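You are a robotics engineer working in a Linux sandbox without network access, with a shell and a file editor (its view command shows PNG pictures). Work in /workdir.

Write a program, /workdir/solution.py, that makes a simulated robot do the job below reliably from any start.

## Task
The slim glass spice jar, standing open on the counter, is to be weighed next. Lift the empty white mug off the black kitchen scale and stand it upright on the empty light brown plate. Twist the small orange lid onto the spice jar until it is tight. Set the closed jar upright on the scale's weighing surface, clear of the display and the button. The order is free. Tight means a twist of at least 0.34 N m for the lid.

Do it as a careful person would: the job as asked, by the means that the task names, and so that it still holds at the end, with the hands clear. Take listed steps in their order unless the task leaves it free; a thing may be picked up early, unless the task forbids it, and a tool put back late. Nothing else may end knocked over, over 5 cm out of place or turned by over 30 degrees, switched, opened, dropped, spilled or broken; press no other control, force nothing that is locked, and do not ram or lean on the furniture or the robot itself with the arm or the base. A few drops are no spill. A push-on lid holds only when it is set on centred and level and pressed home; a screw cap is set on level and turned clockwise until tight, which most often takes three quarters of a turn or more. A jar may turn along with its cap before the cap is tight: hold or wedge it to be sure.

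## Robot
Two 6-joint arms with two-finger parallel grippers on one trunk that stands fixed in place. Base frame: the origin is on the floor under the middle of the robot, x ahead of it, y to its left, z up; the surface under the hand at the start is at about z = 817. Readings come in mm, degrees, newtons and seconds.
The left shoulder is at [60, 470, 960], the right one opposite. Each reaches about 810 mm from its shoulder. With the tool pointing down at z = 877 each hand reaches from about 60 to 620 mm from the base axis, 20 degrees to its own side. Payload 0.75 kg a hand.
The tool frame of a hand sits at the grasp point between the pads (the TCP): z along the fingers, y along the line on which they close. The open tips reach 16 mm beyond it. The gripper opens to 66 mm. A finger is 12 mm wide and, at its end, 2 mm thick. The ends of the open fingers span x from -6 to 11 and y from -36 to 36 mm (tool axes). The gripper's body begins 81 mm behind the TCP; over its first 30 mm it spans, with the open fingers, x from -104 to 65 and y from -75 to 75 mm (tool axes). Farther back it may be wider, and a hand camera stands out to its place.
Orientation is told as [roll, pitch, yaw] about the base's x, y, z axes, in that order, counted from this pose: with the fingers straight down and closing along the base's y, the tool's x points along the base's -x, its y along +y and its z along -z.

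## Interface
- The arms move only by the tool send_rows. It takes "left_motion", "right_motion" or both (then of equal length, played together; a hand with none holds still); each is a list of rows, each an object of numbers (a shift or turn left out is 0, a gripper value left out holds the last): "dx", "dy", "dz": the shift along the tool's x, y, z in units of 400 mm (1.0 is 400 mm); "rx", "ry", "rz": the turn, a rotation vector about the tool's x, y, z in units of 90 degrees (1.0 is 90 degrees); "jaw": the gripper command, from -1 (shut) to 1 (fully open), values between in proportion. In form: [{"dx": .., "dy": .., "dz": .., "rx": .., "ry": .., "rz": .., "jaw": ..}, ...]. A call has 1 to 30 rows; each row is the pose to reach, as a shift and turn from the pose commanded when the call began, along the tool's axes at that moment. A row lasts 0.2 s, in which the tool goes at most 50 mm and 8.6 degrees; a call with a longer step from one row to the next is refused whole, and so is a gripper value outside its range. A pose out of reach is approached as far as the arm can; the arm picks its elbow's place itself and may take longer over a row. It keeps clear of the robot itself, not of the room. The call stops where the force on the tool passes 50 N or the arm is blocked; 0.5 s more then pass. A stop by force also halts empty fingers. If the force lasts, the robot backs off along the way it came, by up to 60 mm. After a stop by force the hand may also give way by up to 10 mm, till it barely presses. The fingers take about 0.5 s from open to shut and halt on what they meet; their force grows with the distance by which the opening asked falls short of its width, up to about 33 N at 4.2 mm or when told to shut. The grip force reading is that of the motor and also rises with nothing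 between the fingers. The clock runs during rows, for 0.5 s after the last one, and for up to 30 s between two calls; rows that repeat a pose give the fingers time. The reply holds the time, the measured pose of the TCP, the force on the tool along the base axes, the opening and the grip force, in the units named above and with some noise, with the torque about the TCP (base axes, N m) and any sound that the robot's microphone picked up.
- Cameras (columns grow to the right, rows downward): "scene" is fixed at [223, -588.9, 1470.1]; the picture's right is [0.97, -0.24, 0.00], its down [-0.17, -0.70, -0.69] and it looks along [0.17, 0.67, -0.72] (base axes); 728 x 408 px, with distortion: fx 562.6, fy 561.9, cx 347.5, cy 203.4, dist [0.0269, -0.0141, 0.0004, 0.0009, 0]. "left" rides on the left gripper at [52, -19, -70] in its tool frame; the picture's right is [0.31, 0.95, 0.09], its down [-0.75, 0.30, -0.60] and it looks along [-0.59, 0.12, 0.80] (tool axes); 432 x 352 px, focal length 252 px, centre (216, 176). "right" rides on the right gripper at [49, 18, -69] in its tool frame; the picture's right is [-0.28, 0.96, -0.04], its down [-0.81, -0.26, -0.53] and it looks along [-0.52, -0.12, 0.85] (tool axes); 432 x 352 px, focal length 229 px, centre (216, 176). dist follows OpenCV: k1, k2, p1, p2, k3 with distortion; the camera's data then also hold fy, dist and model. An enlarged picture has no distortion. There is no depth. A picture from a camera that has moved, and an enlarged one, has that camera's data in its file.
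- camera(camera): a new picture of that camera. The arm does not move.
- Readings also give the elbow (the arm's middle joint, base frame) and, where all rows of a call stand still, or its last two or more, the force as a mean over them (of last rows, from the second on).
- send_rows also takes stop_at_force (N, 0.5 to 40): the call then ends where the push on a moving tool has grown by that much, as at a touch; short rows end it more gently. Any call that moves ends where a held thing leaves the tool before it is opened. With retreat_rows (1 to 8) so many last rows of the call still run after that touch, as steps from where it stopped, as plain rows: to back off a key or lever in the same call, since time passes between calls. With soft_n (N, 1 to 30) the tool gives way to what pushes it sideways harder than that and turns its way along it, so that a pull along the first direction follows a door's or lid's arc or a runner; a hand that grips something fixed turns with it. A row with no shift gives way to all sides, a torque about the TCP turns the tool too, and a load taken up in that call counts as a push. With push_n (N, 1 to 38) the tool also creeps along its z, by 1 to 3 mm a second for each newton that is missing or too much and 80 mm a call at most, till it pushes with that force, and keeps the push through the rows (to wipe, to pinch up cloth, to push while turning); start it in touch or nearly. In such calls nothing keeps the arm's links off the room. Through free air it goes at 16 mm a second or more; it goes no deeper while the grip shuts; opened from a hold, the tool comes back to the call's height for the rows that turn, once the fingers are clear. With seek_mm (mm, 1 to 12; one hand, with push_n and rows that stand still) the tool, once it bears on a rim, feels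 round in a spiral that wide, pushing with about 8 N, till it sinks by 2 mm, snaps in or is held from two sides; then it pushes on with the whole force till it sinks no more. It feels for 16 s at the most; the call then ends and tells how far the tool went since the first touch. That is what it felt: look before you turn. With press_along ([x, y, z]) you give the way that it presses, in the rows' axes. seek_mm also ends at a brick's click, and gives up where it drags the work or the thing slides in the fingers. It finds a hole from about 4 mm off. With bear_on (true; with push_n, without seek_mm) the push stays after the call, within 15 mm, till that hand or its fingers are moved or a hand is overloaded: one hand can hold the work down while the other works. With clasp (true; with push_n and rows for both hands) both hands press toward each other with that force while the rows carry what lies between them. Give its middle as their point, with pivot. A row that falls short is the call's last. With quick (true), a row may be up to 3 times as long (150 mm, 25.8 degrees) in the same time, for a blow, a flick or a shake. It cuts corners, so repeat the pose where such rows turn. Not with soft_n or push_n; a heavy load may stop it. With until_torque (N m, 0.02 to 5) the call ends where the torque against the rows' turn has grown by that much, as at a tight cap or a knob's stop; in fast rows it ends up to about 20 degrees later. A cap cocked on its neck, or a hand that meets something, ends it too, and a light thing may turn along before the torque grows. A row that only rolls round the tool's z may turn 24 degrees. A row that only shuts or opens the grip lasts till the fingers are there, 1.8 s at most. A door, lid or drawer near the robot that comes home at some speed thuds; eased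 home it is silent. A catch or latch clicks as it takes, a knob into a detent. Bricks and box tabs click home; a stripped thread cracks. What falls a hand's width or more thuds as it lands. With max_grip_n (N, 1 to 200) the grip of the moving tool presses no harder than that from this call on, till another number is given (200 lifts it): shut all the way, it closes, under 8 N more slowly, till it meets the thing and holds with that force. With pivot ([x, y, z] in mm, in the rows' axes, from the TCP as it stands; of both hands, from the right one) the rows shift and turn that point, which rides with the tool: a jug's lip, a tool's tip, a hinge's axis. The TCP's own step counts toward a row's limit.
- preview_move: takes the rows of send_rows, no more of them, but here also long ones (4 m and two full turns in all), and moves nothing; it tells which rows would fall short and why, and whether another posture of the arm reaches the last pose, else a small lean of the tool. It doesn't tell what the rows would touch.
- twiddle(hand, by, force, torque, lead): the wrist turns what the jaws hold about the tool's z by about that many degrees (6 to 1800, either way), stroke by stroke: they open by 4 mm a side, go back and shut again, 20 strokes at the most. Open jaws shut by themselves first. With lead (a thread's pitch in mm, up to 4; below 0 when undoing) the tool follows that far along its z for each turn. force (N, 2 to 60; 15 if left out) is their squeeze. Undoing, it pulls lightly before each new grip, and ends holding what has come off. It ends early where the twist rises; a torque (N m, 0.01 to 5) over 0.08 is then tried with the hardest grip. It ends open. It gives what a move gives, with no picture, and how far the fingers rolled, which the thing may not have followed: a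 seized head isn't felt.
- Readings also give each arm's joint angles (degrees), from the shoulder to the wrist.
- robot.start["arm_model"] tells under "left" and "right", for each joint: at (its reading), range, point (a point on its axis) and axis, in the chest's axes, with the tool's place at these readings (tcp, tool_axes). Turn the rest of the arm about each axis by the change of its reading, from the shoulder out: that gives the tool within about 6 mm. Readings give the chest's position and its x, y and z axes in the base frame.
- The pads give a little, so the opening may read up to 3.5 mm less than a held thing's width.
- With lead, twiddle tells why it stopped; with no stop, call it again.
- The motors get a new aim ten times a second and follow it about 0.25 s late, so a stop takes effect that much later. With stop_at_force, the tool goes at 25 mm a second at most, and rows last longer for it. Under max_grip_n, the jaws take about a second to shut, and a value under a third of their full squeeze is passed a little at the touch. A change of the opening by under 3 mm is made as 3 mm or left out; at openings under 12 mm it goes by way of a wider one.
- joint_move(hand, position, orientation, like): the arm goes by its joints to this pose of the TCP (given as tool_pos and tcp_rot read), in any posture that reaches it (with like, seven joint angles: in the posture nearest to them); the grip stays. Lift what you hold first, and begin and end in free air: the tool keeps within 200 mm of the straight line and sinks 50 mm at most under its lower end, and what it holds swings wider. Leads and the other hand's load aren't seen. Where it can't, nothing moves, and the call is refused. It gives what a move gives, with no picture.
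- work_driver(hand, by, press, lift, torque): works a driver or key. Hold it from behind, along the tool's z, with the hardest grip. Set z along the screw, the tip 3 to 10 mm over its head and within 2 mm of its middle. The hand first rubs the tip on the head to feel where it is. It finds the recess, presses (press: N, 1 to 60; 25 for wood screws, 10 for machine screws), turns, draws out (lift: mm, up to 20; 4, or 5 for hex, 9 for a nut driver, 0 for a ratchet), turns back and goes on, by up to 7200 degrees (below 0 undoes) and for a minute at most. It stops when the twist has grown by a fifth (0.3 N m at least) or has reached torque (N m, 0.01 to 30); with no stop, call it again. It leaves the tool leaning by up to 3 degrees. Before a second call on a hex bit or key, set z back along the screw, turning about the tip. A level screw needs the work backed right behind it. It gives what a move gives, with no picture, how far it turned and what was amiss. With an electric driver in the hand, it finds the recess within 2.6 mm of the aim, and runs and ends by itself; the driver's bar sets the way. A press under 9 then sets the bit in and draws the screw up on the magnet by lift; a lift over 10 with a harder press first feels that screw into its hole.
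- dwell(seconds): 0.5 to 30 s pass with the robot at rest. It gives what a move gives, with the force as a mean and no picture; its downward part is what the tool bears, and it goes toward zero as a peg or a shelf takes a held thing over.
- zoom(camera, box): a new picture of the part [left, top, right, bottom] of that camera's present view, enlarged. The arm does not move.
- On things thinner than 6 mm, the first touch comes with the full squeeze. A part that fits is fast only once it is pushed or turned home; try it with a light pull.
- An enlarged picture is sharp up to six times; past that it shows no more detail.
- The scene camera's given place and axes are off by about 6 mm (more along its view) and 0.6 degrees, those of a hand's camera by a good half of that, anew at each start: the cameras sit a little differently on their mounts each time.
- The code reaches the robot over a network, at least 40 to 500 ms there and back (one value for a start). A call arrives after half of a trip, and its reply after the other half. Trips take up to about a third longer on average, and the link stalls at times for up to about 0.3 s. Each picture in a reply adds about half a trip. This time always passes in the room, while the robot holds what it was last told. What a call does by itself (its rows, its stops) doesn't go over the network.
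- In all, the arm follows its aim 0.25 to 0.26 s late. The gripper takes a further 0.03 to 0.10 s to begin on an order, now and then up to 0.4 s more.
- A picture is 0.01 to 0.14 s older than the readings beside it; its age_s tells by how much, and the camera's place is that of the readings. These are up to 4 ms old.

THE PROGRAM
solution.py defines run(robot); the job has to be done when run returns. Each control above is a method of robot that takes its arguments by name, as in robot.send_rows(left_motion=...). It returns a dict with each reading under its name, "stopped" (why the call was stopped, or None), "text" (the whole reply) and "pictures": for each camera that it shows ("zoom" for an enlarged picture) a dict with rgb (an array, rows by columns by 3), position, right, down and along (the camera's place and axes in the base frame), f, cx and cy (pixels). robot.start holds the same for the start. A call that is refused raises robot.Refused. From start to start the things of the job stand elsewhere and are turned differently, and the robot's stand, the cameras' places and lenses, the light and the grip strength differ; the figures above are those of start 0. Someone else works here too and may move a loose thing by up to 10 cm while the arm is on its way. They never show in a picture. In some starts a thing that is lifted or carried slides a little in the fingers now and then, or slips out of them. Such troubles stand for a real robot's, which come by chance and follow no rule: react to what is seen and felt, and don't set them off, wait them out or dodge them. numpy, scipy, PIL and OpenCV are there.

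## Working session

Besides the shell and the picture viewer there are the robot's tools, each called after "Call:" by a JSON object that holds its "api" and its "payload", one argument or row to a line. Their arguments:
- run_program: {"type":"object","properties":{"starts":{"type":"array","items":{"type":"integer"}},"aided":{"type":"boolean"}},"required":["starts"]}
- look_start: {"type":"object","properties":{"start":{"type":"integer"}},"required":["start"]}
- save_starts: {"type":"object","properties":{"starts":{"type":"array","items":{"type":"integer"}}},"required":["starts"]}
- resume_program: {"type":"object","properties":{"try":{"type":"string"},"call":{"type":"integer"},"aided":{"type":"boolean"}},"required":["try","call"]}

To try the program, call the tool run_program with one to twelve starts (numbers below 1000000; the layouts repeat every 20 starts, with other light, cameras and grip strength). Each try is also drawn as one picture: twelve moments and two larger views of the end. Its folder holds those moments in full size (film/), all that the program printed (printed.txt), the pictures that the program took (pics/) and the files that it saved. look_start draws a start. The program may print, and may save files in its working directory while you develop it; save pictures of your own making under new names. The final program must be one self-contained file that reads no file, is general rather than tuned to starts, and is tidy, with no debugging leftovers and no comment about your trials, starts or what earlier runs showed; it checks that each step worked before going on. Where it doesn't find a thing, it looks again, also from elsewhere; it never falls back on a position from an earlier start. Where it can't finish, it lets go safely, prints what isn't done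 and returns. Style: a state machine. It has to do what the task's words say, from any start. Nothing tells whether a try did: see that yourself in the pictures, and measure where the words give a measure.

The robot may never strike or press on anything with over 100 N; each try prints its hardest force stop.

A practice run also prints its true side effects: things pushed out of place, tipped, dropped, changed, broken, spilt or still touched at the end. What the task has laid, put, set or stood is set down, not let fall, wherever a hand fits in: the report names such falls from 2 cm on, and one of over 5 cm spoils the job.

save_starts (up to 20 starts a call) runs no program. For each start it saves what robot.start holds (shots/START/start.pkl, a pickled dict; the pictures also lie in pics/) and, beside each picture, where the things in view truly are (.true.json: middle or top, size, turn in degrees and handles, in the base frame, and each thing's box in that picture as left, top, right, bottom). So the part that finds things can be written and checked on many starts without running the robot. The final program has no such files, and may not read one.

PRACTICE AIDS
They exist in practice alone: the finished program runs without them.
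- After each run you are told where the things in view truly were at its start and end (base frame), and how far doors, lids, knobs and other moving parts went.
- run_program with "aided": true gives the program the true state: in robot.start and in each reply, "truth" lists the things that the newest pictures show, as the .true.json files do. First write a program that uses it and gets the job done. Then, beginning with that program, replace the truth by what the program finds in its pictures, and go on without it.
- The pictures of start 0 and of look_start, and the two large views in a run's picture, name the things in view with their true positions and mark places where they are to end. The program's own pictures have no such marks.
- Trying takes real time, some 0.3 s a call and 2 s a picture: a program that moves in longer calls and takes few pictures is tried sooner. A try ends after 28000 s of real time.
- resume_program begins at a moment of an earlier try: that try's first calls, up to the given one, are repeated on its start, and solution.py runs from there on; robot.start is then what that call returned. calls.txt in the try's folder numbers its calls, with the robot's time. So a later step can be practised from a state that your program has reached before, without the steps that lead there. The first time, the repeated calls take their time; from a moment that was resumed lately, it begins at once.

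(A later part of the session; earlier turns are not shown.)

```bash
cd /workdir && python3 -c "
import json
for t in json.load(open('shots/1/pics/000_scene.true.json'))['things']: print(t)
"; python3 -c "
import pickle, numpy as np, cv2
for g in range(2):
    ims=[]
    for i in range(g*6,g*6+6):
        s=pickle.load(open(f'shots/{i}/start.pkl','rb'))
        for c in ['left','right']:
            im=s['pictures'][c]['rgb'][:,:,::-1].copy()
            cv2.putText(im,str(i)+c,(5,30),0,1,(0,255,255),2)
            ims.append(im)
    cv2.imwrite(f'tmp/h{g}.png',np.vstack([np.hstack(ims[k:k+4]) for k in range(0,len(ims),4)]))
"
python3 -c "
import pickle, numpy as np
from scipy.spatial.transform import Rotation as R
np.set_printoptions(precision=2,suppress=True,linewidth=200)
for i in range(20):
    s=pickle.load(open(f'shots/{i}/start.pkl','rb'))
    o=''
    for h in ['left','right']:
        M=R.from_euler('xyz',s[h+'_tcp_rot'],degrees=True).as_matrix()@np.diag([-1,1,-1.])
        p=s['pictures'][h]
        o+=str(M.T@(p['position']-s[h+'_tool_pos']))+str(M.T@p['right'])+str(M.T@p['along'])+str(p['rgb'].shape[:2])+str('dist' in p)+'  '
    print(i,o, s['pictures']['scene'].get('model'))
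"

```

```text
{'name': 'enamel mug', 'centre': [431.0, 58.0, 871.0], 'size': [118.0, 86.0, 80.0], 'yaw': 107.0, 'tilt': 0, 'foot_top_z': [831.0, 911.0], 'handles': [[414.0, 112.0, 882.0]], 'box': [374, 211, 448, 284]}
{'name': 'plate', 'top': [429.0, 298.0, 822.0], 'size': [116.0, 116.0], 'yaw': 84.0}
{'name': 'spice jar', 'centre': [386.0, -122.0, 863.0], 'size': [43.0, 43.0, 100.0], 'yaw': -92.0, 'tilt': 0, 'foot_top_z': [813.0, 913.0], 'box': [466, 292, 506, 363]}
{'name': 'kitchen scale pan', 'top': [435.0, 44.0, 831.0], 'size': [146.0, 140.0], 'yaw': -73.0}
{'name': 'kitchen scale', 'centre': [418.0, 38.0, 822.0], 'size': [170.0, 220.0, 18.0], 'yaw': -73.0, 'tilt': 0, 'foot_top_z': [813.0, 831.0], 'box': [335, 226, 477, 341]}
{'name': 'kitchen scale tare button', 'centre': [353.0, -40.0, 832.0], 'handles': [[353.0, -40.0, 833.0]], 'moves': 'slides', 'axis': [0.0, 0.0, -1.0], 'now': -0.0, 'shut_open': [0.0, 2.0], 'box': [417, 317, 429, 328]}
{'name': 'plate', 'centre': [429.0, 298.0, 825.0], 'size': [188.0, 188.0, 24.0], 'yaw': 84.0, 'tilt': 0, 'foot_top_z': [813.0, 836.0], 'box': [257, 172, 360, 233]}
{'name': 'lid', 'centre': [463.0, -171.0, 822.0], 'size': [39.0, 39.0, 18.0], 'yaw': 137.0, 'tilt': 0, 'foot_top_z': [813.0, 831.0], 'box': [530, 323, 561, 353]}
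{'name': 'teaspoon', 'centre': [621.0, -69.0, 820.0], 'size': [140.0, 29.0, 14.0], 'yaw': 123.0, 'tilt': 0, 'foot_top_z': [813.0, 827.0], 'handles': [[631.0, -85.0, 820.0]], 'box': [497, 241, 584, 262]}
{'name': 'enamel mug', 'centre': [649.0, -212.0, 853.0], 'size': [118.0, 86.0, 80.0], 'yaw': 154.0, 'tilt': 0, 'foot_top_z': [813.0, 893.0], 'handles': [[598.0, -187.0, 864.0]], 'box': [606, 235, 673, 308]}
{'name': 'enamel mug', 'centre': [662.0, -337.0, 853.0], 'size': [118.0, 86.0, 80.0], 'yaw': -136.0, 'tilt': 0, 'foot_top_z': [813.0, 893.0], 'handles': [[621.0, -376.0, 864.0]]}
0 [ 52.98 -19.47 -69.44][0.31 0.95 0.09][-0.59  0.12  0.8 ](352, 432)False  [ 50.3   17.44 -67.27][-0.28  0.96 -0.04][-0.52 -0.12  0.85](352, 432)False   radial
1 [ 51.28 -18.02 -73.74][0.28 0.96 0.06][-0.58  0.12  0.81](352, 432)False  [ 49.92  14.23 -70.95][-0.34  0.94 -0.04][-0.53 -0.16  0.84](352, 432)False   radial
2 [ 56.12  -9.78 -69.12][ 0.25  0.97 -0.02][-0.56  0.16  0.81](352, 432)False  [ 54.48   9.07 -71.  ][-0.23  0.97  0.03][-0.56 -0.16  0.81](352, 432)False   radial
3 [ 51.28 -15.9  -73.24][ 0.32  0.95 -0.04][-0.54  0.21  0.82](352, 432)False  [ 59.34  13.28 -72.41][-0.2   0.98  0.07][-0.55 -0.17  0.82](352, 432)False   radial
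4 [ 56.28 -14.64 -71.97][ 0.25  0.97 -0.04][-0.54  0.17  0.82](352, 432)False  [ 52.09  11.66 -70.26][-0.27  0.96  0.05][-0.51 -0.19  0.84](352, 432)False   radial
5 [ 54.69 -10.95 -69.76][0.32 0.95 0.05][-0.59  0.16  0.79](352, 432)False  [ 53.29   7.29 -67.42][-0.23  0.97 -0.02][-0.63 -0.13  0.76](352, 432)False   radial
6 [ 51.47  -9.07 -67.66][0.24 0.97 0.02][-0.58  0.12  0.81](352, 432)False  [ 49.02   6.14 -70.36][-0.25  0.97 -0.04][-0.65 -0.14  0.75](352, 432)False   radial
7 [ 54.7  -16.32 -71.83][0.32 0.95 0.05][-0.52  0.13  0.85](352, 432)False  [ 55.4   19.55 -72.02][-0.2   0.98 -0.03][-0.62 -0.11  0.77](352, 432)False   radial
8 [ 51.3  -14.84 -68.77][0.16 0.99 0.01][-0.65  0.1   0.75](352, 432)False  [ 52.24  10.73 -70.51][-0.28  0.96 -0.02][-0.58 -0.15  0.8 ](352, 432)False   radial
9 [ 52.1  -11.58 -70.94][0.24 0.97 0.01][-0.53  0.12  0.84](352, 432)False  [ 52.24  15.88 -70.8 ][-0.3   0.95 -0.08][-0.65 -0.14  0.75](352, 432)False   radial
10 [ 52.18 -13.39 -72.23][ 0.15  0.99 -0.02][-0.63  0.11  0.77](352, 432)False  [ 46.92  17.56 -70.58][-0.25  0.97 -0.05][-0.63 -0.13  0.77](352, 432)False   radial
11 [ 52.   -13.66 -69.31][ 0.16  0.99 -0.01][-0.57  0.1   0.81](352, 432)False  [ 50.07  13.51 -70.33][-0.3   0.95 -0.03][-0.59 -0.16  0.79](352, 432)False   radial
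12 [ 45.79 -18.24 -71.1 ][ 0.2   0.98 -0.05][-0.56  0.16  0.81](352, 432)False  [ 49.28   9.74 -71.36][-0.28  0.96 -0.04][-0.57 -0.13  0.81](352, 432)False   radial
13 [ 48.7  -17.07 -68.39][0.21 0.98 0.03][-0.52  0.08  0.85](352, 432)False  [ 47.8   11.46 -69.03][-0.16  0.99  0.04][-0.61 -0.13  0.78](352, 432)False   radial
14 [ 49.8  -17.97 -68.39][ 0.27  0.96 -0.02][-0.53  0.17  0.83](352, 432)False  [ 50.38   7.35 -72.12][-0.22  0.97  0.06][-0.6  -0.18  0.78](352, 432)False   radial
15 [ 46.88 -15.03 -68.96][0.29 0.95 0.07][-0.53  0.1   0.84](352, 432)False  [ 50.    11.44 -71.19][-0.26  0.96  0.05][-0.59 -0.2   0.78](352, 432)False   radial
16 [ 51.05 -15.41 -73.11][ 0.18  0.98 -0.04][-0.54  0.13  0.83](352, 432)False  [ 48.66  16.52 -66.89][-0.23  0.97 -0.04][-0.63 -0.12  0.77](352, 432)False   radial
17 [ 47.99 -16.17 -69.74][ 0.24  0.97 -0.08][-0.58  0.2   0.79](352, 432)False  [ 45.59  15.7  -67.07][-0.19  0.98 -0.01][-0.56 -0.1   0.82](352, 432)False   radial
18 [ 53.8  -11.76 -68.58][ 0.23  0.97 -0.08][-0.57  0.2   0.8 ](352, 432)False  [ 55.23  11.31 -66.71][-0.18  0.98 -0.02][-0.59 -0.09  0.8 ](352, 432)False   radial
19 [ 46.29 -18.06 -70.87][0.26 0.97 0.04][-0.58  0.12  0.8 ](352, 432)False  [ 48.61   9.37 -70.08][-0.19  0.98 -0.03][-0.58 -0.09  0.81](352, 432)False   radial
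```

View /workdir/tmp/h0.png

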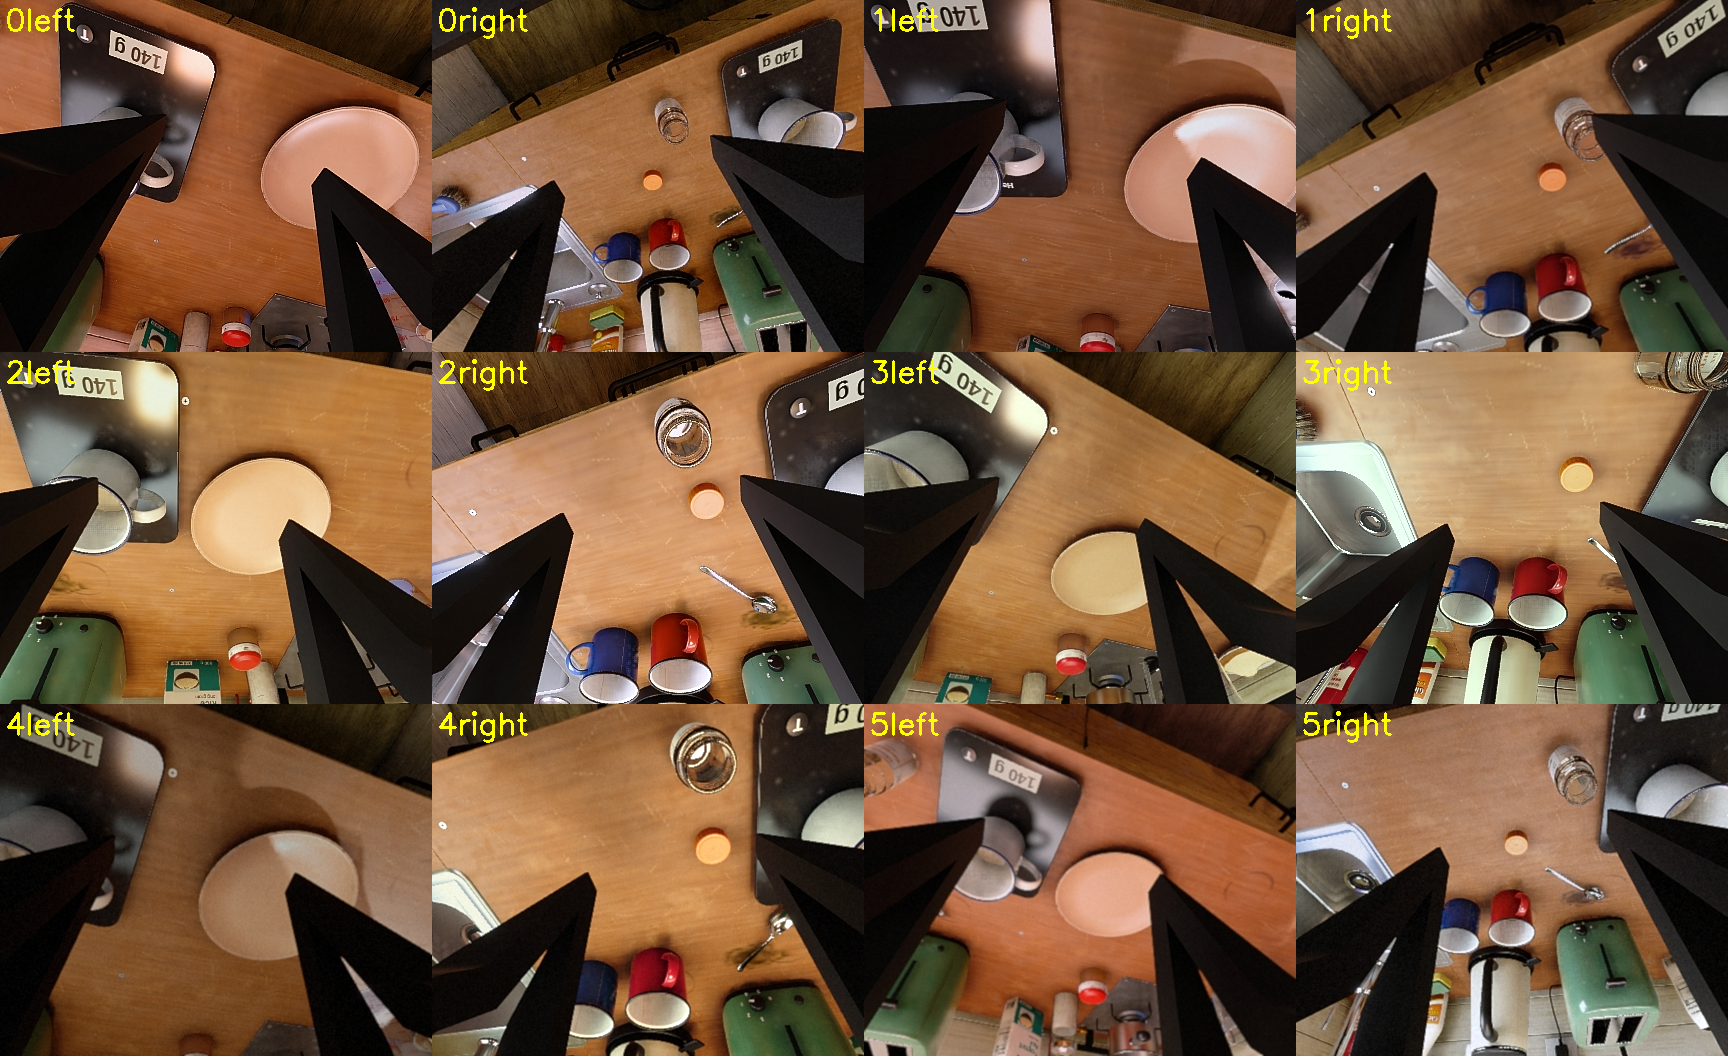

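Call:
{"api": "look_start", "payload": {
  "start": 1
}}

```text
t: 0.0
left_tool_pos: [326.2, 139.1, 1018.6]
left_tcp_rot: [0.6, 0.4, -0.1]
left_ft_force: [0.1, 0.3, 0.0]
left_torque: [0.01, 0.02, 0.0]
left_grip_width: 66.0
left_grasp_force: 0.1
left_joint angles: [51.2, 13.5, 0.0, 80.2, 0.0, 87.0, 51.1]
left_elbow: [140.0, 370.0, 1238.0]
right_tool_pos: [308.8, -173.5, 1058.4]
right_tcp_rot: [-0.7, 0.5, 0.0]
right_ft_force: [-0.2, -0.1, -0.3]
right_torque: [0.0, -0.02, -0.01]
right_grip_width: 66.0
right_grasp_force: 0.1
right_joint angles: [50.0, 5.9, 0.0, 82.9, 0.0, 92.0, 49.9]
right_elbow: [118.0, -400.9, 1252.0]
chest position: [0.2, 0.0, 960.0]
chest axes: [[1.0, 0.0, 0.0], [0.0, 1.0, 0.0], [0.0, 0.0, 1.0]]
pictures: runs/002_start1/pics/000_scene.png, runs/002_start1/pics/000_right.png, runs/002_start1/pics/000_left.png
```

View /workdir/runs/002_start1/pics/000_scene.png

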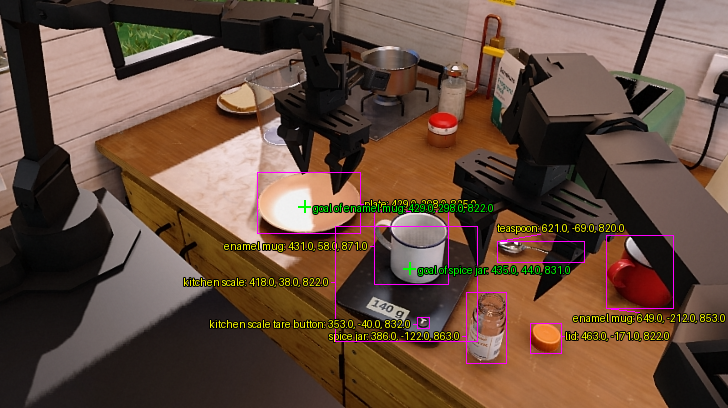

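```bash
mkdir -p /workdir/dev && cd /workdir && cat > dev/base.py <<'EOF'
import pickle, time, os
import numpy as np, cv2
from scipy.spatial.transform import Rotation as Rot
np.set_printoptions(precision=1, suppress=True, linewidth=200)
DOWN = np.diag([-1.0, 1.0, -1.0])
def rpy(r, p, y): return Rot.from_euler('xyz', [r, p, y], degrees=True).as_matrix() @ DOWN
def to_rpy(M): return Rot.from_matrix(M @ DOWN).as_euler('xyz', degrees=True)
def side(heading, dip):
    h, a = np.radians(heading), np.radians(dip)
    z = np.array([np.cos(h)*np.cos(a), np.sin(h)*np.cos(a), -np.sin(a)])
    y = np.array([-np.sin(h), np.cos(h), 0])
    return np.column_stack([np.cross(y, z), y, z])
class Bot:
    def __init__(s, robot):
        s.r = robot; s.last = robot.start; s.log = [('start', {}, robot.start)]; s.truth = {}
        s.note(robot.start)
    def note(s, rep):
        for t in (rep.get('truth') or []) if not isinstance(rep.get('truth'), dict) else rep['truth']['things']:
            c = t.get('centre', t.get('top'))
            if t['name'] == 'enamel mug' and c[0] > 570 and c[1] < -100: continue
            s.truth[t['name'] + ('' if 'centre' in t else ' top')] = t
    def call(s, name, **kw):
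        t0 = time.time()
        rep = getattr(s.r, name)(**kw)
        s.log.append((name, kw, rep))
        if 'left_tool_pos' in rep: s.last = rep
        s.note(rep)
        return rep
    def pose(s, h): return np.array(s.last[h+'_tool_pos']), rpy(*s.last[h+'_tcp_rot'])
    def show(s, h, tag=''):
        l = s.last
        print(len(s.log)-1, tag, h[0], 't%.1f' % l['t'], np.array(l[h+'_tool_pos']), np.array(l[h+'_tcp_rot']), 'F', np.array(l[h+'_ft_force']), 'T', l[h+'_torque'], 'w', l[h+'_grip_width'], l[h+'_grasp_force'], l['stopped'] or '')
    def rows(s, h, p, M, jaw=None, v=35., w=8., n=None):
        p0, M0 = s.pose(h)
        d = M0.T @ (np.array(p) - p0) if p is not None else np.zeros(3)
        rv = np.degrees(Rot.from_matrix(M0.T @ M).as_rotvec()) if M is not None else np.zeros(3)
        n = n or int(max(1, np.ceil(np.linalg.norm(d)/v), np.ceil(np.linalg.norm(rv)/w)))
        out = []
        for i in range(1, n+1):
            f = i/n
            r = dict(zip(('dx','dy','dz','rx','ry','rz'), map(float, np.r_[d*f/400, rv*f/90])))
            if jaw is not None: r['jaw'] = jaw
            out.append(r)
        return out
    def go(s, h, p, M=None, jaw=None, v=35., w=8., n=None, tag='', **kw):
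        rows = s.rows(h, p, M, jaw, v, w, n)
        rep = s.call('send_rows', **{h+'_motion': rows[:30]}, **kw)
        s.show(h, tag)
        if len(rows) > 30 and not rep['stopped']: return s.go(h, p, M, jaw, v, w, None, tag, **kw)
        return rep
    def by(s, h, d, **kw): return s.go(h, s.pose(h)[0] + np.array(d), **kw)
    def zoom_at(s, cam, P, half):
        c = s.r.start['pictures']['scene']
        v = np.array(P) - c['position']; z = v @ c['along']
        u = c['cx'] + c['f']*(v @ c['right'])/z; w = c['cy'] + c['f']*(v @ c['down'])/z
        r = half*c['f']/z
        return s.call('zoom', camera='scene', box=[float(max(0,u-r)), float(max(0,w-r)), float(min(728,u+r)), float(min(408,w+r))])
    def save(s):
        pickle.dump(s.log, open('log.pkl', 'wb'))
def run(robot):
    b = Bot(robot)
    try:
        main(b)
    except Exception:
        import traceback; traceback.print_exc(); print(traceback.format_exc())
    b.save()
EOF
cat > dev/e1.py <<'EOF'
def main(b):
    print(os.getcwd(), b.r.start.keys(), type(b.r.start.get('truth')))
    r = b.go('right', [330, -300, 1080], rpy(0,0,0))
    print(r['text']); print(r.keys(), r['pictures'].keys())
    c = b.r.start['pictures']['scene']
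    P = np.array([480, 120, 1030.])
    v = P + [0,0,80] - c['position']; v /= np.linalg.norm(v)
    # tool y along the view
    y = -v; x = np.cross(y, [0,0,-1.]); x /= np.linalg.norm(x); z = np.cross(x, y)
    for k, M in enumerate([np.column_stack([x,y,z]), np.column_stack([-y,x,z])]):
        Pk = P + [0,0,80] + z*80
        print(to_rpy(M))
        pr = b.call('preview_move', left_motion=b.rows('left', Pk, M)); print(pr['text'], pr.keys())
        b.go('left', Pk, M)
        print('want', Pk)
        r = b.zoom_at('scene', P + [0,0,80], 140)
        print(r['text'], r.keys(), {a:(q if a!='rgb' else q.shape) for a,q in r['pictures']['zoom'].items()})
    b.go('left', [330, 300, 1080], rpy(0,0,0))
    for n in ['spice jar', 'lid', 'enamel mug']:
        r = b.zoom_at('scene', b.truth[n]['centre'], 70)
    r = b.call('camera', camera='right'); print(r['text'], r.keys())
    r = b.call('zoom', camera='right', box=[200,0,432,200]); print({a:(q if a!='rgb' else q.shape) for a,q in r['pictures']['zoom'].items()})
    r = b.call('zoom', camera='right', box=[0,0,432,352]); print({a:(q if a!='rgb' else q.shape) for a,q in r['pictures']['zoom'].items()})
    r = b.call('zoom', camera='scene', box=[0,0,728,408]); print({a:(q if a!='rgb' else q.shape) for a,q in r['pictures']['zoom'].items()})
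    for d in [[2,0,0],[2,0,0],[2,0,0],[-2,0,0],[-2,0,0],[-2,0,0],[0,2,0],[0,2,0],[0,-2,0],[0,-2,0],[0,0,2],[0,0,2],[0,0,2],[0,0,-2],[0,0,-2],[0,0,-2]]:
        b.by('right', d, tag=str(d))
EOF
cat dev/base.py dev/e1.py > solution.py
```

```text
(no output)
```

Call:
{"api": "run_program", "payload": {
  "starts": [2],
  "aided": true
}}

```text
start 2: the program ran to its end; ended at 29 s after 31 calls; force stops 0; side effects: none; picture: runs/003_start2/film.png
truly, at the start (base frame, mm): enamel mug middle [431.0, 98.0, 883.0], turned 100.0 degrees; plate top [450.0, 285.0, 833.0], turned -108.0 degrees; spice jar middle [333.0, -99.0, 875.0], turned 40.0 degrees; kitchen scale pan top [433.0, 83.0, 843.0], turned -80.0 degrees; lid middle [423.0, -79.0, 834.0], turned 126.0 degrees; kitchen scale tare button middle [340.0, 11.0, 844.0], slid to -0.0 (shut 0.0, open 2.0); kitchen scale middle [415.0, 80.0, 834.0], turned -80.0 degrees; plate middle [450.0, 285.0, 836.0], turned -108.0 degrees; teaspoon middle [572.0, -43.0, 832.0], turned 46.0 degrees; enamel mug middle [634.0, -139.0, 865.0], turned 157.0 degrees; enamel mug middle [654.0, -262.0, 865.0], turned -133.0 degrees; toaster browning dial middle [705.0, 1.0, 863.0], turned to 100.0 degrees (shut 0.0, open 250.0); utensil drawer middle [531.0, -81.0, 641.0], slid to 0.0 (shut 0.0, open 380.0); toaster cancel button middle [701.0, 61.0, 863.0], slid to -0.0 (shut 0.0, open 2.0)
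truly, at the end (base frame, mm): enamel mug middle [431.0, 98.0, 883.0], turned 100.0 degrees; plate top [450.0, 285.0, 833.0], turned -108.0 degrees; spice jar middle [333.0, -99.0, 875.0], turned 40.0 degrees; plate middle [450.0, 285.0, 836.0], turned -108.0 degrees; kitchen scale middle [415.0, 80.0, 834.0], turned -80.0 degrees; dish brush middle [421.0, -558.0, 844.0], turned 108.0 degrees; lid middle [423.0, -79.0, 834.0], turned 126.0 degrees; kitchen scale tare button middle [340.0, 11.0, 844.0], slid to -0.0 (shut 0.0, open 2.0); enamel mug middle [654.0, -262.0, 865.0], turned -133.0 degrees; measuring jug middle [566.0, 573.0, 897.0], turned -86.0 degrees; enamel mug middle [634.0, -139.0, 865.0], turned 157.0 degrees; teaspoon middle [572.0, -43.0, 832.0], turned 46.0 degrees
truly, parts that move: kitchen scale tare button slides from 0 (shut) to 2 (open) mm: -0 at the start, -0 to -0 on the way, -0 at the end; toaster browning dial turns from 0 (shut) to 250 (open) degrees: 100 at the start, 100 to 100 on the way, 100 at the end; utensil drawer slides from 0 (shut) to 380 (open) mm: 0 at the start, 0 to 0 on the way, 0 at the end; toaster cancel button slides from 0 (shut) to 2 (open) mm: -0 at the start, -0 to -0 on the way, -0 at the end; toaster lever slides from 0 (shut) to 76 (open) mm: -0 at the start, -0 to -0 on the way, -0 at the end; timer dial turns from 0 (shut) to 355 (open) degrees: 0 at the start, 0 to 0 on the way, 0 at the end
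 280.4, -288.6, 1148.4]), 'right': array([ 0.2,  1. , -0. ]), 'down': array([ 0.8, -0.2,  0.6]), 'along': array([ 0.6, -0.2, -0.8]), 'f': 454.9, 'cx': 51.8, 'cy': 309.8, 'age_s': 0.038, 'rgb': (352, 432, 3)}
{'position': array([ 280.4, -288.6, 1148.4]), 'right': array([ 0.2,  1. , -0. ]), 'down': array([ 0.8, -0.2,  0.6]), 'along': array([ 0.6, -0.2, -0.8]), 'f': 258.5, 'cx': 216.0, 'cy': 176.0, 'age_s': 0.021, 'rgb': (352, 432, 3)}
{'position': array([ 889.9,  291.2, 1463. ]), 'right': array([-0.3,  0.9,  0. ]), 'down': array([ 0.6,  0.2, -0.7]), 'along': array([-0.7, -0.2, -0.7]), 'f': 485.7, 'cx': 356.2, 'cy': 208.3, 'age_s': 0.118, 'rgb': (409, 728, 3)}
16 [2, 0, 0] r t14.9 [ 334.5 -298.3 1076.6] [-0.1  0.6  0.2] F [9.2 6.  0. ] T [0.12, -0.42, -0.04] w 66.0 0.0 
17 [2, 0, 0] r t15.9 [ 334.7 -298.7 1076.6] [-0.1  0.6  0.2] F [ 2.7  3.8 -2.1] T [0.12, -0.45, -0.04] w 66.0 0.0 
18 [2, 0, 0] r t16.8 [ 335.3 -299.6 1076.8] [-0.1  0.6  0.2] F [-2.7 -1.5 -8.5] T [0.13, -0.41, -0.05] w 66.0 0.0 
19 [-2, 0, 0] r t17.8 [ 335.3 -299.7 1076.8] [-0.1  0.6  0.2] F [7.3 4.3 2. ] T [-0.06, -0.13, -0.03] w 66.0 0.1 
20 [-2, 0, 0] r t18.7 [ 334.9 -299.6 1076.4] [-0.2  0.7  0.2] F [13.9  7.   5.8] T [-0.06, -0.08, 0.05] w 66.0 0.0 
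21 [-2, 0, 0] r t19.6 [ 334.  -299.6 1076.5] [-0.2  0.7  0.2] F [13.2  6.   4.7] T [-0.01, -0.19, 0.03] w 66.0 0.0 
22 [0, 2, 0] r t20.6 [ 333.3 -298.6 1076.5] [-0.2  0.7  0.2] F [11.2  6.5  3.3] T [0.03, -0.3, 0.03] w 66.0 0.1 
23 [0, 2, 0] r t21.5 [ 332.1 -296.5 1076.7] [-0.2  0.7  0.2] F [ 7.5  3.1 -0.6] T [0.05, -0.27, 0.01] w 66.0 0.0 
24 [0, -2, 0] r t22.5 [ 332.1 -296.5 1076.7] [-0.2  0.7  0.2] F [9.4 6.2 1.8] T [0.02, -0.25, -0.02] w 66.0 0.0 
25 [0, -2, 0] r t23.4 [ 331.9 -299.  1075.8] [-0.2  0.8  0.2] F [11.2  9.2  6.6] T [-0.14, 0.06, -0.06] w 66.0 0.0 
26 [0, 0, 2] r t24.4 [ 331.6 -299.4 1075.8] [-0.3  0.9  0.2] F [ 5.9  4.8 -3.3] T [0.17, -0.4, -0.05] w 66.0 0.1 
27 [0, 0, 2] r t25.3 [ 330.9 -300.1 1076.2] [-0.4  1.2  0.2] F [ 1.9  1.4 -7. ] T [0.18, -0.4, -0.01] w 66.0 0.0 
28 [0, 0, 2] r t26.2 [ 331.2 -299.9 1079.1] [-0.4  1.   0.2] F [ 1.2  0.5 -8.4] T [0.16, -0.47, 0.02] w 66.0 0.0 
29 [0, 0, -2] r t27.2 [ 331.  -300.1 1079.2] [-0.4  1.1  0.2] F [ 4.7  4.1 -0.2] T [-0.26, 0.19, -0.04] w 66.0 0.0 
30 [0, 0, -2] r t28.1 [ 331.8 -299.4 1079. ] [-0.3  0.9  0.2] F [11.   7.4  6.2] T [-0.32, 0.33, -0.03] w 66.0 0.1 
31 [0, 0, -2] r t29.1 [ 331.7 -299.9 1076.5] [-0.3  1.   0.2] F [12.8  8.3  7.1] T [-0.28, 0.32, -0.03] w 66.0 0.1
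```

```bash
cd /workdir && ls runs/003_start2 runs/003_start2/pics && head -c 7000 runs/003_start2/printed.txt; head -5 runs/003_start2/calls.txt | cut -c1-300
```

```text
runs/003_start2:
calls.txt
film
film.png
log.pkl
pics
printed.txt
solution.py

runs/003_start2/pics:
000_left.json
000_left.png
000_right.json
000_right.png
000_scene.json
000_scene.png
004_zoom.json
004_zoom.png
008_zoom.json
008_zoom.png
011_zoom.json
011_zoom.png
012_zoom.json
012_zoom.png
013_zoom.json
013_zoom.png
014_right.json
014_right.png
015_zoom.json
015_zoom.png
016_zoom.json
016_zoom.png
017_zoom.json
017_zoom.png
/workdir/runs/003_start2 dict_keys(['stopped', 'text', 't', 'left_tool_pos', 'left_tcp_rot', 'left_ft_force', 'left_torque', 'left_grip_width', 'left_grasp_force', 'left_joint angles', 'left_elbow', 'right_tool_pos', 'right_tcp_rot', 'right_ft_force', 'right_torque', 'right_grip_width', 'right_grasp_force', 'right_joint angles', 'right_elbow', 'chest position', 'chest axes', 'truth', 'pictures', 'arm_model']) <class 'list'>
1  r t1.9 [ 333.9 -296.4 1076.8] [-0.1  0.5  0.3] F [12.8  7.6  3.6] T [0.14, -0.41, 0.0] w 66.0 0.0 
t: 1.9
left_tool_pos: [316.8, 159.4, 1074.2]
left_tcp_rot: [0.6, 0.5, 0.1]
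left_ft_force: [-0.6, 0.3, -1.3]
left_torque: [-0.21, -0.04, -0.05]
left_grip_width: 66.0
left_grasp_force: 0.0
left_joint angles: [50.4, 9.2, 0.0, 75.6, 0.0, 96.0, 50.4]
left_elbow: [128.0, 388.0, 1246.8]
right_tool_pos: [333.9, -296.4, 1076.8]
right_tcp_rot: [-0.1, 0.5, 0.3]
right_ft_force: [12.8, 7.6, 3.6]
right_torque: [0.14, -0.41, 0.0]
right_grip_width: 66.0
right_grasp_force: 0.0
right_joint angles: [32.3, -6.3, 0.0, 94.0, 0.2, 92.8, 32.0]
right_elbow: [82.0, -455.9, 1265.0]
right joints allow a turn about the tool's z of: [140.0, -200.0]
chest position: [0.2, -0.0, 960.0]
chest axes: [[1.0, 0.0, 0.0], [0.0, 1.0, 0.0], [0.0, 0.0, 1.0]]
dict_keys(['stopped', 'text', 't', 'left_tool_pos', 'left_tcp_rot', 'left_ft_force', 'left_torque', 'left_grip_width', 'left_grasp_force', 'left_joint angles', 'left_elbow', 'right_tool_pos', 'right_tcp_rot', 'right_ft_force', 'right_torque', 'right_grip_width', 'right_grasp_force', 'right_joint angles', 'right_elbow', "right joints allow a turn about the tool's z of", 'chest position', 'chest axes', 'truth', 'pictures']) dict_keys([])
[ 38.5   0.  -67.3]
every row is in reach dict_keys(['stopped', 'text', 'every row is in reach', 'truth', 'pictures'])
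3  l t4.9 [ 522.   139.1 1049. ] [ 37.9   0.  -67.1] F [-18.1  18.3  -8.1] T [0.11, 0.28, 0.21] w 66.0 0.1 
want [ 525.9  139.2 1047.4]
1.74 times; it has an f, cx and cy of its own dict_keys(['stopped', 'text', '1.74 times; it has an f, cx and cy of its own', 'truth', 'pictures']) {'position': array([ 889.9,  291.2, 1463. ]), 'right': array([-0.3,  0.9,  0. ]), 'down': array([ 0.6,  0.2, -0.7]), 'along': array([-0.7, -0.2, -0.7]), 'f': 831.3, 'cx': 399.2, 'cy': 251.7, 'age_s': 0.114, 'rgb': (409, 728, 3)}
[ -0.  -38.5  22.7]
every row is in reach dict_keys(['stopped', 'text', 'every row is in reach', 'truth', 'pictures'])
6  l t8.7 [ 527.9  137.6 1048.2] [ -0.1 -38.8  21.9] F [-3.9  2.6  2.1] T [0.13, 0.3, 0.19] w 66.0 0.0 
want [ 525.9  139.2 1047.4]
1.74 times; it has an f, cx and cy of its own dict_keys(['stopped', 'text', '1.74 times; it has an f, cx and cy of its own', 'truth', 'pictures']) {'position': array([ 889.9,  291.2, 1463. ]), 'right': array([-0.3,  0.9,  0. ]), 'down': array([ 0.6,  0.2, -0.7]), 'along': array([-0.7, -0.2, -0.7]), 'f': 831.3, 'cx': 399.2, 'cy': 251.7, 'age_s': 0.096, 'rgb': (409, 728, 3)}
8  l t11.5 [ 333.5  296.  1074.8] [ 0.3 -0.2  0.4] F [12.3 -9.3  5.7] T [-0.11, -0.39, 0.03] w 66.0 0.0 
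taken dict_keys(['stopped', 'text', 'taken', 'truth', 'pictures'])
{'position': array([ 280.4, -288.6, 1148.4]), 'right': array([ 0.2,  1. , -0. ]), 'down': array([ 0.8, -0.2,  0.6]), 'along': array([ 0.6, -0.2, -0.8]), 'f': 454.9, 'cx': 51.8, 'cy': 309.8, 'age_s': 0.038, 'rgb': (352, 432, 3)}
{'position': array([ 280.4, -288.6, 1148.4]), 'right': array([ 0.2,  1. , -0. ]), 'down': array([ 0.8, -0.2,  0.6]), 'along': array([ 0.6, -0.2, -0.8]), 'f': 258.5, 'cx': 216.0, 'cy': 176.0, 'age_s': 0.021, 'rgb': (352, 432, 3)}
{'position': array([ 889.9,  291.2, 1463. ]), 'right': array([-0.3,  0.9,  0. ]), 'down': array([ 0.6,  0.2, -0.7]), 'along': array([-0.7, -0.2, -0.7]), 'f': 485.7, 'cx': 356.2, 'cy': 208.3, 'age_s': 0.118, 'rgb': (409, 728, 3)}
16 [2, 0, 0] r t14.9 [ 334.5 -298.3 1076.6] [-0.1  0.6  0.2] F [9.2 6.  0. ] T [0.12, -0.42, -0.04] w 66.0 0.0 
17 [2, 0, 0] r t15.9 [ 334.7 -298.7 1076.6] [-0.1  0.6  0.2] F [ 2.7  3.8 -2.1] T [0.12, -0.45, -0.04] w 66.0 0.0 
18 [2, 0, 0] r t16.8 [ 335.3 -299.6 1076.8] [-0.1  0.6  0.2] F [-2.7 -1.5 -8.5] T [0.13, -0.41, -0.05] w 66.0 0.0 
19 [-2, 0, 0] r t17.8 [ 335.3 -299.7 1076.8] [-0.1  0.6  0.2] F [7.3 4.3 2. ] T [-0.06, -0.13, -0.03] w 66.0 0.1 
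20 [-2, 0, 0] r t18.7 [ 334.9 -299.6 1076.4] [-0.2  0.7  0.2] F [13.9  7.   5.8] T [-0.06, -0.08, 0.05] w 66.0 0.0 
21 [-2, 0, 0] r t19.6 [ 334.  -299.6 1076.5] [-0.2  0.7  0.2] F [13.2  6.   4.7] T [-0.01, -0.19, 0.03] w 66.0 0.0 
22 [0, 2, 0] r t20.6 [ 333.3 -298.6 1076.5] [-0.2  0.7  0.2] F [11.2  6.5  3.3] T [0.03, -0.3, 0.03] w 66.0 0.1 
23 [0, 2, 0] r t21.5 [ 332.1 -296.5 1076.7] [-0.2  0.7  0.2] F [ 7.5  3.1 -0.6] T [0.05, -0.27, 0.01] w 66.0 0.0 
24 [0, -2, 0] r t22.5 [ 332.1 -296.5 1076.7] [-0.2  0.7  0.2] F [9.4 6.2 1.8] T [0.02, -0.25, -0.02] w 66.0 0.0 
25 [0, -2, 0] r t23.4 [ 331.9 -299.  1075.8] [-0.2  0.8  0.2] F [11.2  9.2  6.6] T [-0.14, 0.06, -0.06] w 66.0 0.0 
26 [0, 0, 2] r t24.4 [ 331.6 -299.4 1075.8] [-0.3  0.9  0.2] F [ 5.9  4.8 -3.3] T [0.17, -0.4, -0.05] w 66.0 0.1 
27 [0, 0, 2] r t25.3 [ 330.9 -300.1 1076.2] [-0.4  1.2  0.2] F [ 1.9  1.4 -7. ] T [0.18, -0.4, -0.01] w 66.0 0.0 
28 [0, 0, 2] r t26.2 [ 331.2 -299.9 1079.1] [-0.4  1.   0.2] F [ 1.2  0.5 -8.4] T [0.16, -0.47, 0.02] w 66.0 0.0 
29 [0, 0, -2] r t27.2 [ 331.  -300.1 1079.2] [-0.4  1.1  0.2] F [ 4.7  4.1 -0.2] T [-0.26, 0.19, -0.04] w 66.0 0.0 
30 [0, 0, -2] r t28.1 [ 331.8 -299.4 1079. ] [-0.3  0.9  0.2] F [11.   7.4  6.2] T [-0.32, 0.33, -0.03] w 66.0 0.1 
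31 [0, 0, -2] r t29.1 [ 331.7 -299.9 1076.5] [-0.3  1.   0.2] F [12.8  8.3  7.1] T [-0.28, 0.32, -0.03] w 66.0 0.1 
1 1.9 s send_rows
2 2.1 s preview_move
3 4.9 s send_rows
4 5.2 s zoom
5 5.5 s preview_move
```

```bash
cd /workdir && cat > dev/mont.py <<'EOF'
import sys, cv2, numpy as np
def mont(ims, cols, out, scale=1.0):
    h=max(i.shape[0] for i in ims); w=max(i.shape[1] for i in ims)
    P=[]
    for i in ims:
        a=np.zeros((h,w,3),np.uint8); a[:i.shape[0],:i.shape[1]]=i; P.append(a)
    while len(P)%cols: P.append(np.zeros((h,w,3),np.uint8))
    M=np.vstack([np.hstack(P[k:k+cols]) for k in range(0,len(P),cols)])
    if scale!=1: M=cv2.resize(M,None,fx=scale,fy=scale,interpolation=cv2.INTER_AREA if scale<1 else cv2.INTER_CUBIC)
    cv2.imwrite(out,M)
if __name__=='__main__':
    cols=int(sys.argv[1]); scale=float(sys.argv[2]); g=float(sys.argv[3])
    ims=[]
    for f in sys.argv[4:]:
        im=cv2.imread(f); im=((im/255.)**g*255).astype(np.uint8)
        cv2.putText(im,f.split('/')[-1][:-4],(3,14),0,0.5,(0,255,255),1); ims.append(im)
    mont(ims,cols,'/workdir/tmp/v.png',scale)
EOF
cd runs/003_start2/pics && python3 /workdir/dev/mont.py 2 1 0.7 004*.png 008*.png 011*.png 012*.png 013*.png 015*.png
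```

```text
(no output)
```

View /workdir/tmp/v.png

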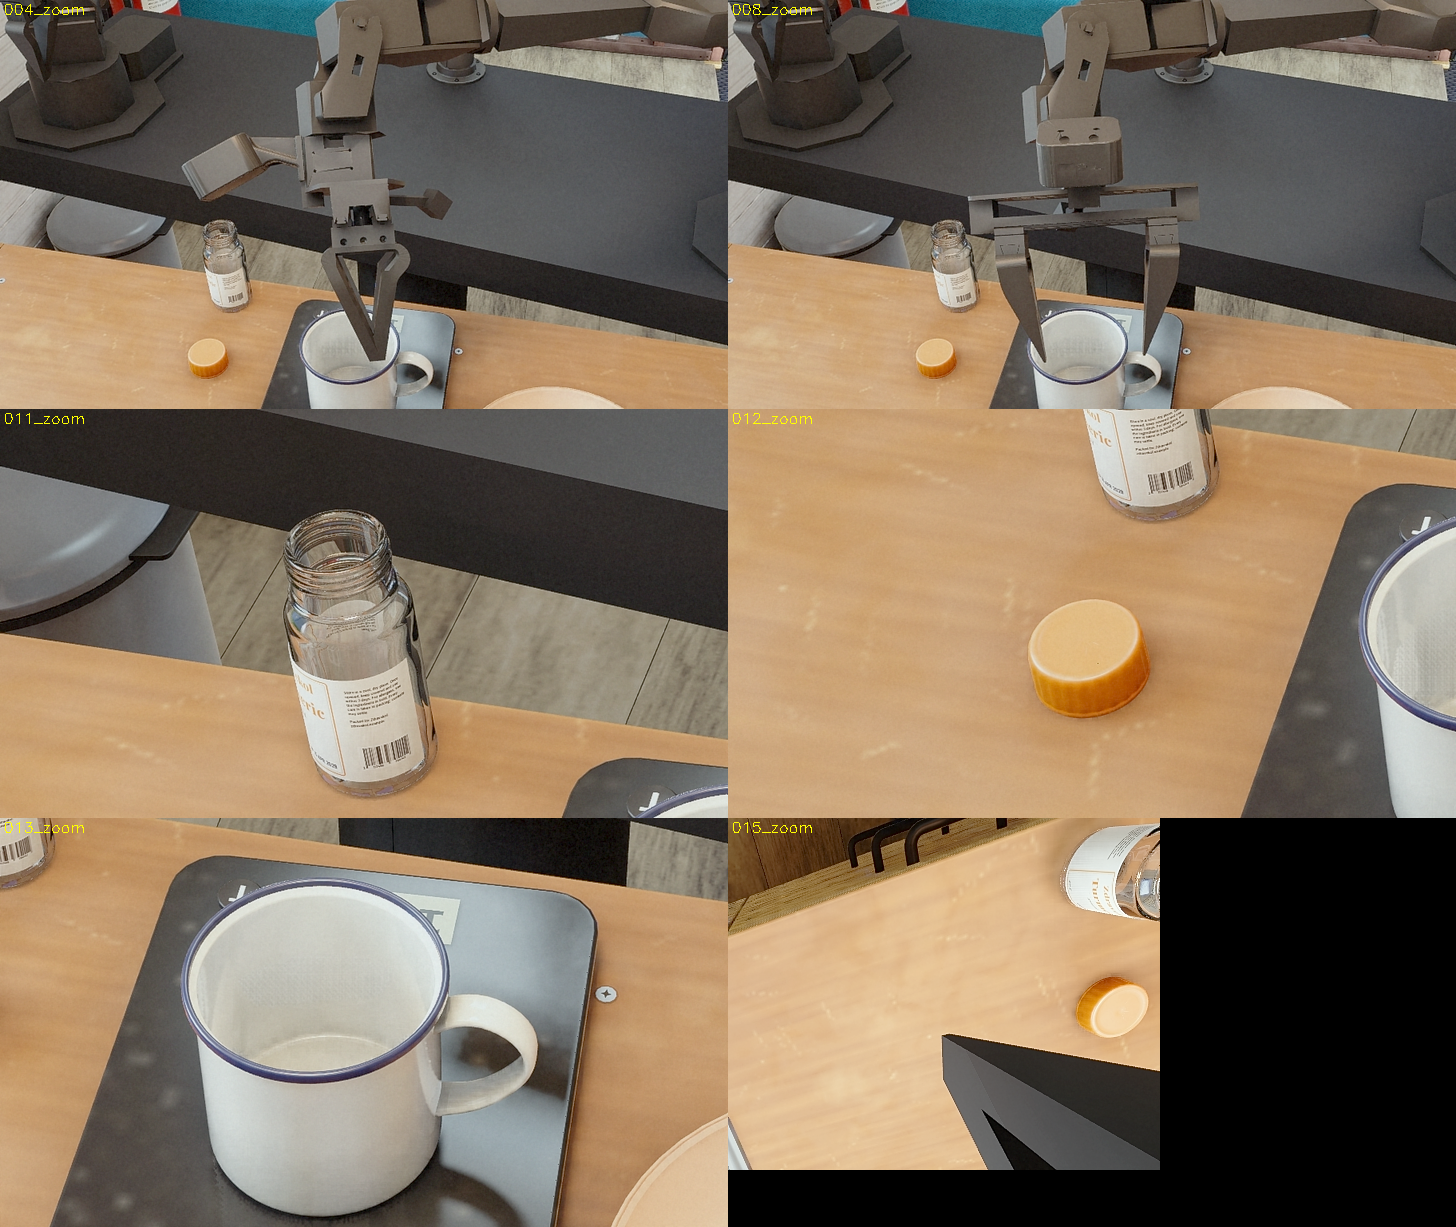

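```bash
cd /workdir && cat > dev/an1.py <<'EOF'
import sys; sys.path.insert(0,'/workdir/dev')
from base import *; from mont import mont
L=pickle.load(open('runs/003_start2/log.pkl','rb'))
def proj(c,P):
    v=np.array(P)-c['position']; z=v@c['along']
    return np.stack([c['cx']+c['f']*(v@c['right'])/z, c['cy']+c['f']*(v@c['down'])/z],-1)
ims=[]
for i,ax in [(4,0),(7,1)]:
    c=L[i][2]['pictures']['zoom']; r=L[i-1][2]
    p=np.array(r['left_tool_pos']); M=rpy(*r['left_tcp_rot'])
    S=2.5
    im=cv2.resize(((c['rgb'][:,:,::-1]/255.)**.6*255).astype(np.uint8),None,fx=S,fy=S,interpolation=cv2.INTER_CUBIC)
    for a in range(-120,101,20):
        for z in range(-200,21,20):
            u=(proj(c,p+M[:,ax]*a+M[:,2]*z)*S).astype(int)
            cv2.circle(im,tuple(u),2 if a and z else 4,(0,0,255) if a else (0,255,0),-1)
            if z==20: cv2.putText(im,str(a),tuple(u+[-10,15]),0,.4,(255,0,0))
            if a==100: cv2.putText(im,str(z),tuple(u+[5,0]),0,.4,(255,255,0))
    ims.append(im[:,400:1300])
mont(ims,2,'tmp/v.png',0.9)
EOF
python3 dev/an1.py
```

```text
(no output)
```

View /workdir/tmp/v.png

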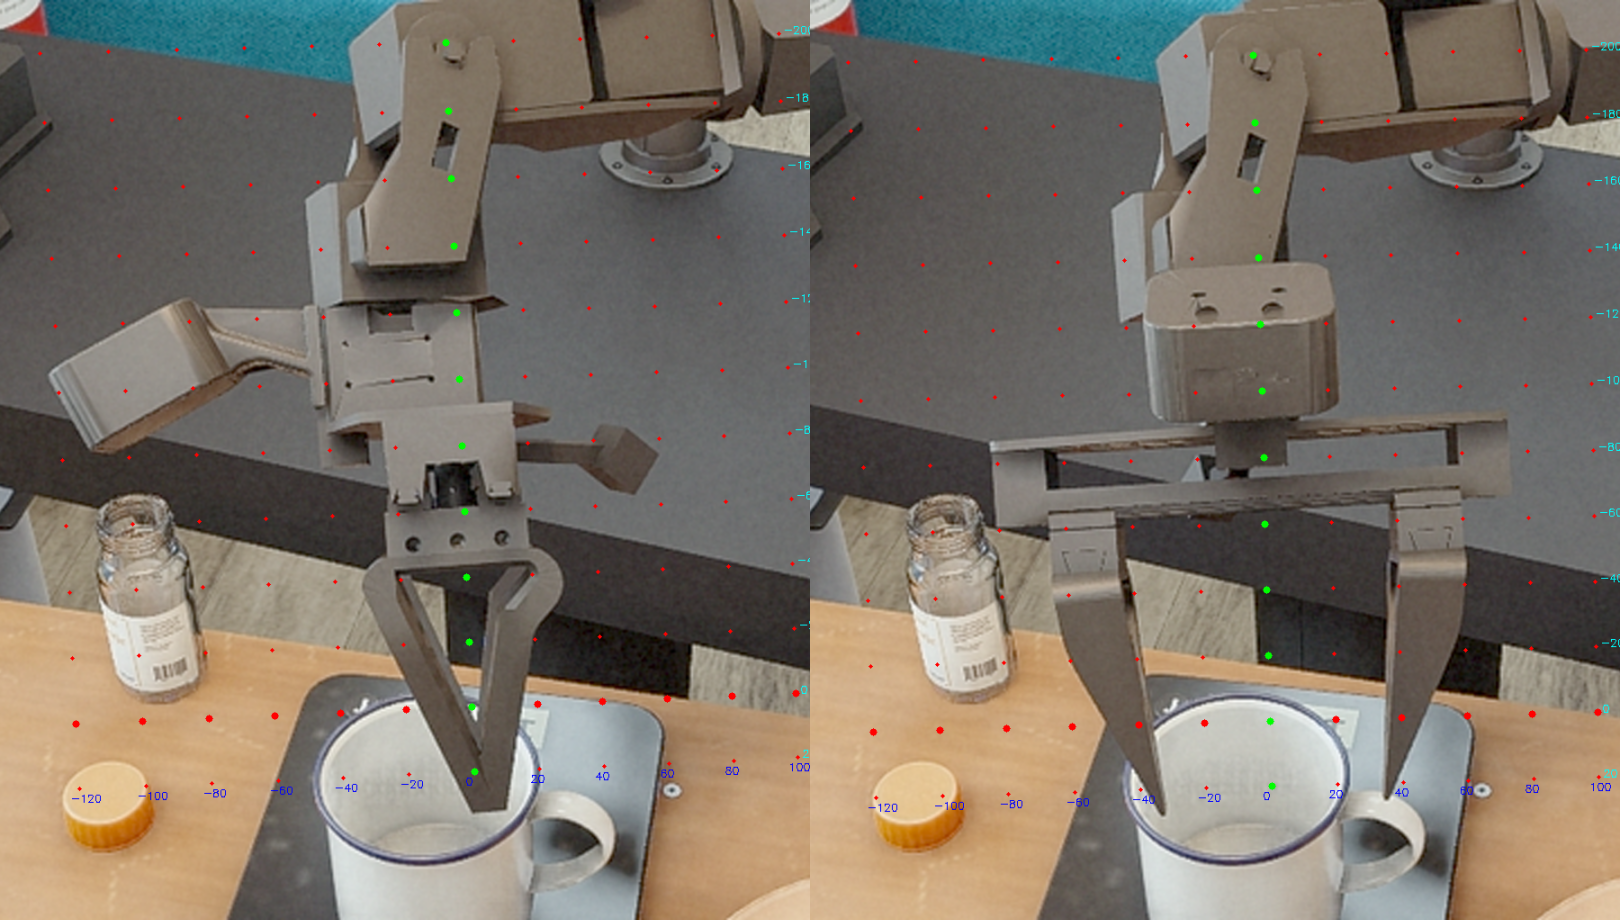

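```bash
cd /workdir && cat > dev/e2.py <<'EOF'
def main(b):
    T = b.truth
    z0 = T['lid']['foot_top_z'][0]
    b.go('left', [330, 330, 1100], rpy(0,0,0))
    for p, e in [([400,-170,230],(0,0,0)), ([400,-170,230],(0,30,0)), ([400,-170,230],(0,0,45)), ([400,-170,230],(0,0,90)), ([400,-170,230],(0,0,135)),([400,-170,230],(0,0,90)),([400,-170,230],(0,0,45)),
                 ([400,-170,150],(0,0,45)), ([330,-250,150],(0,0,45)), ([500,-250,150],(0,0,100)), ([400,-30,170],(0,0,0)), ([400,-170,230],(0,0,0))]:
        b.go('right', np.array(p)+[0,0,z0], rpy(*e))
        b.call('camera', camera='right')
    b.go('right', [330, -330, 1100], rpy(0,0,0))
    for p, e in [([400,170,230],(0,0,0)), ([400,170,230],(0,30,0)), ([400,170,230],(0,0,-45)), ([400,170,230],(0,0,-90)), ([400,170,230],(0,0,-135)),([400,170,230],(0,0,-90)),([400,170,230],(0,0,-45)),
                 ([400,170,150],(0,0,-45)), ([330,250,150],(0,0,-45)), ([500,250,150],(0,0,-100)), ([380,30,190],(0,0,0)), ([400,170,230],(0,0,0))]:
        b.go('left', np.array(p)+[0,0,z0], rpy(*e))
        b.call('camera', camera='left')
    b.go('left', [250, 450, 1150], rpy(0,0,0))
    b.go('right', [250, -450, 1150], rpy(0,0,0))
    b.call('zoom', camera='scene', box=[0,0,728,408])
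EOF
cat dev/base.py dev/e2.py > solution.py; sed -i 's/^        print(len(s.log)-1, tag/        if os.environ.get("Q","1"): open("show.txt","a").write(" ".join(map(str,[len(s.log)-1, tag/; s/l\[.stopped.\] or ..)$/l["stopped"] or ""]))+"\\n")/' dev/base.py; grep -n show.txt dev/base.py; cat dev/base.py dev/e2.py > solution.py; python3 -c "import solution"
```

```text
32:        if os.environ.get("Q","1"): open("show.txt","a").write(" ".join(map(str,[len(s.log)-1, tag, h[0], 't%.1f' % l['t'], np.array(l[h+'_tool_pos']), np.array(l[h+'_tcp_rot']), 'F', np.array(l[h+'_ft_force']), 'T', l[h+'_torque'], 'w', l[h+'_grip_width'], l[h+'_grasp_force'], l["stopped"] or ""]))+"\n")
```

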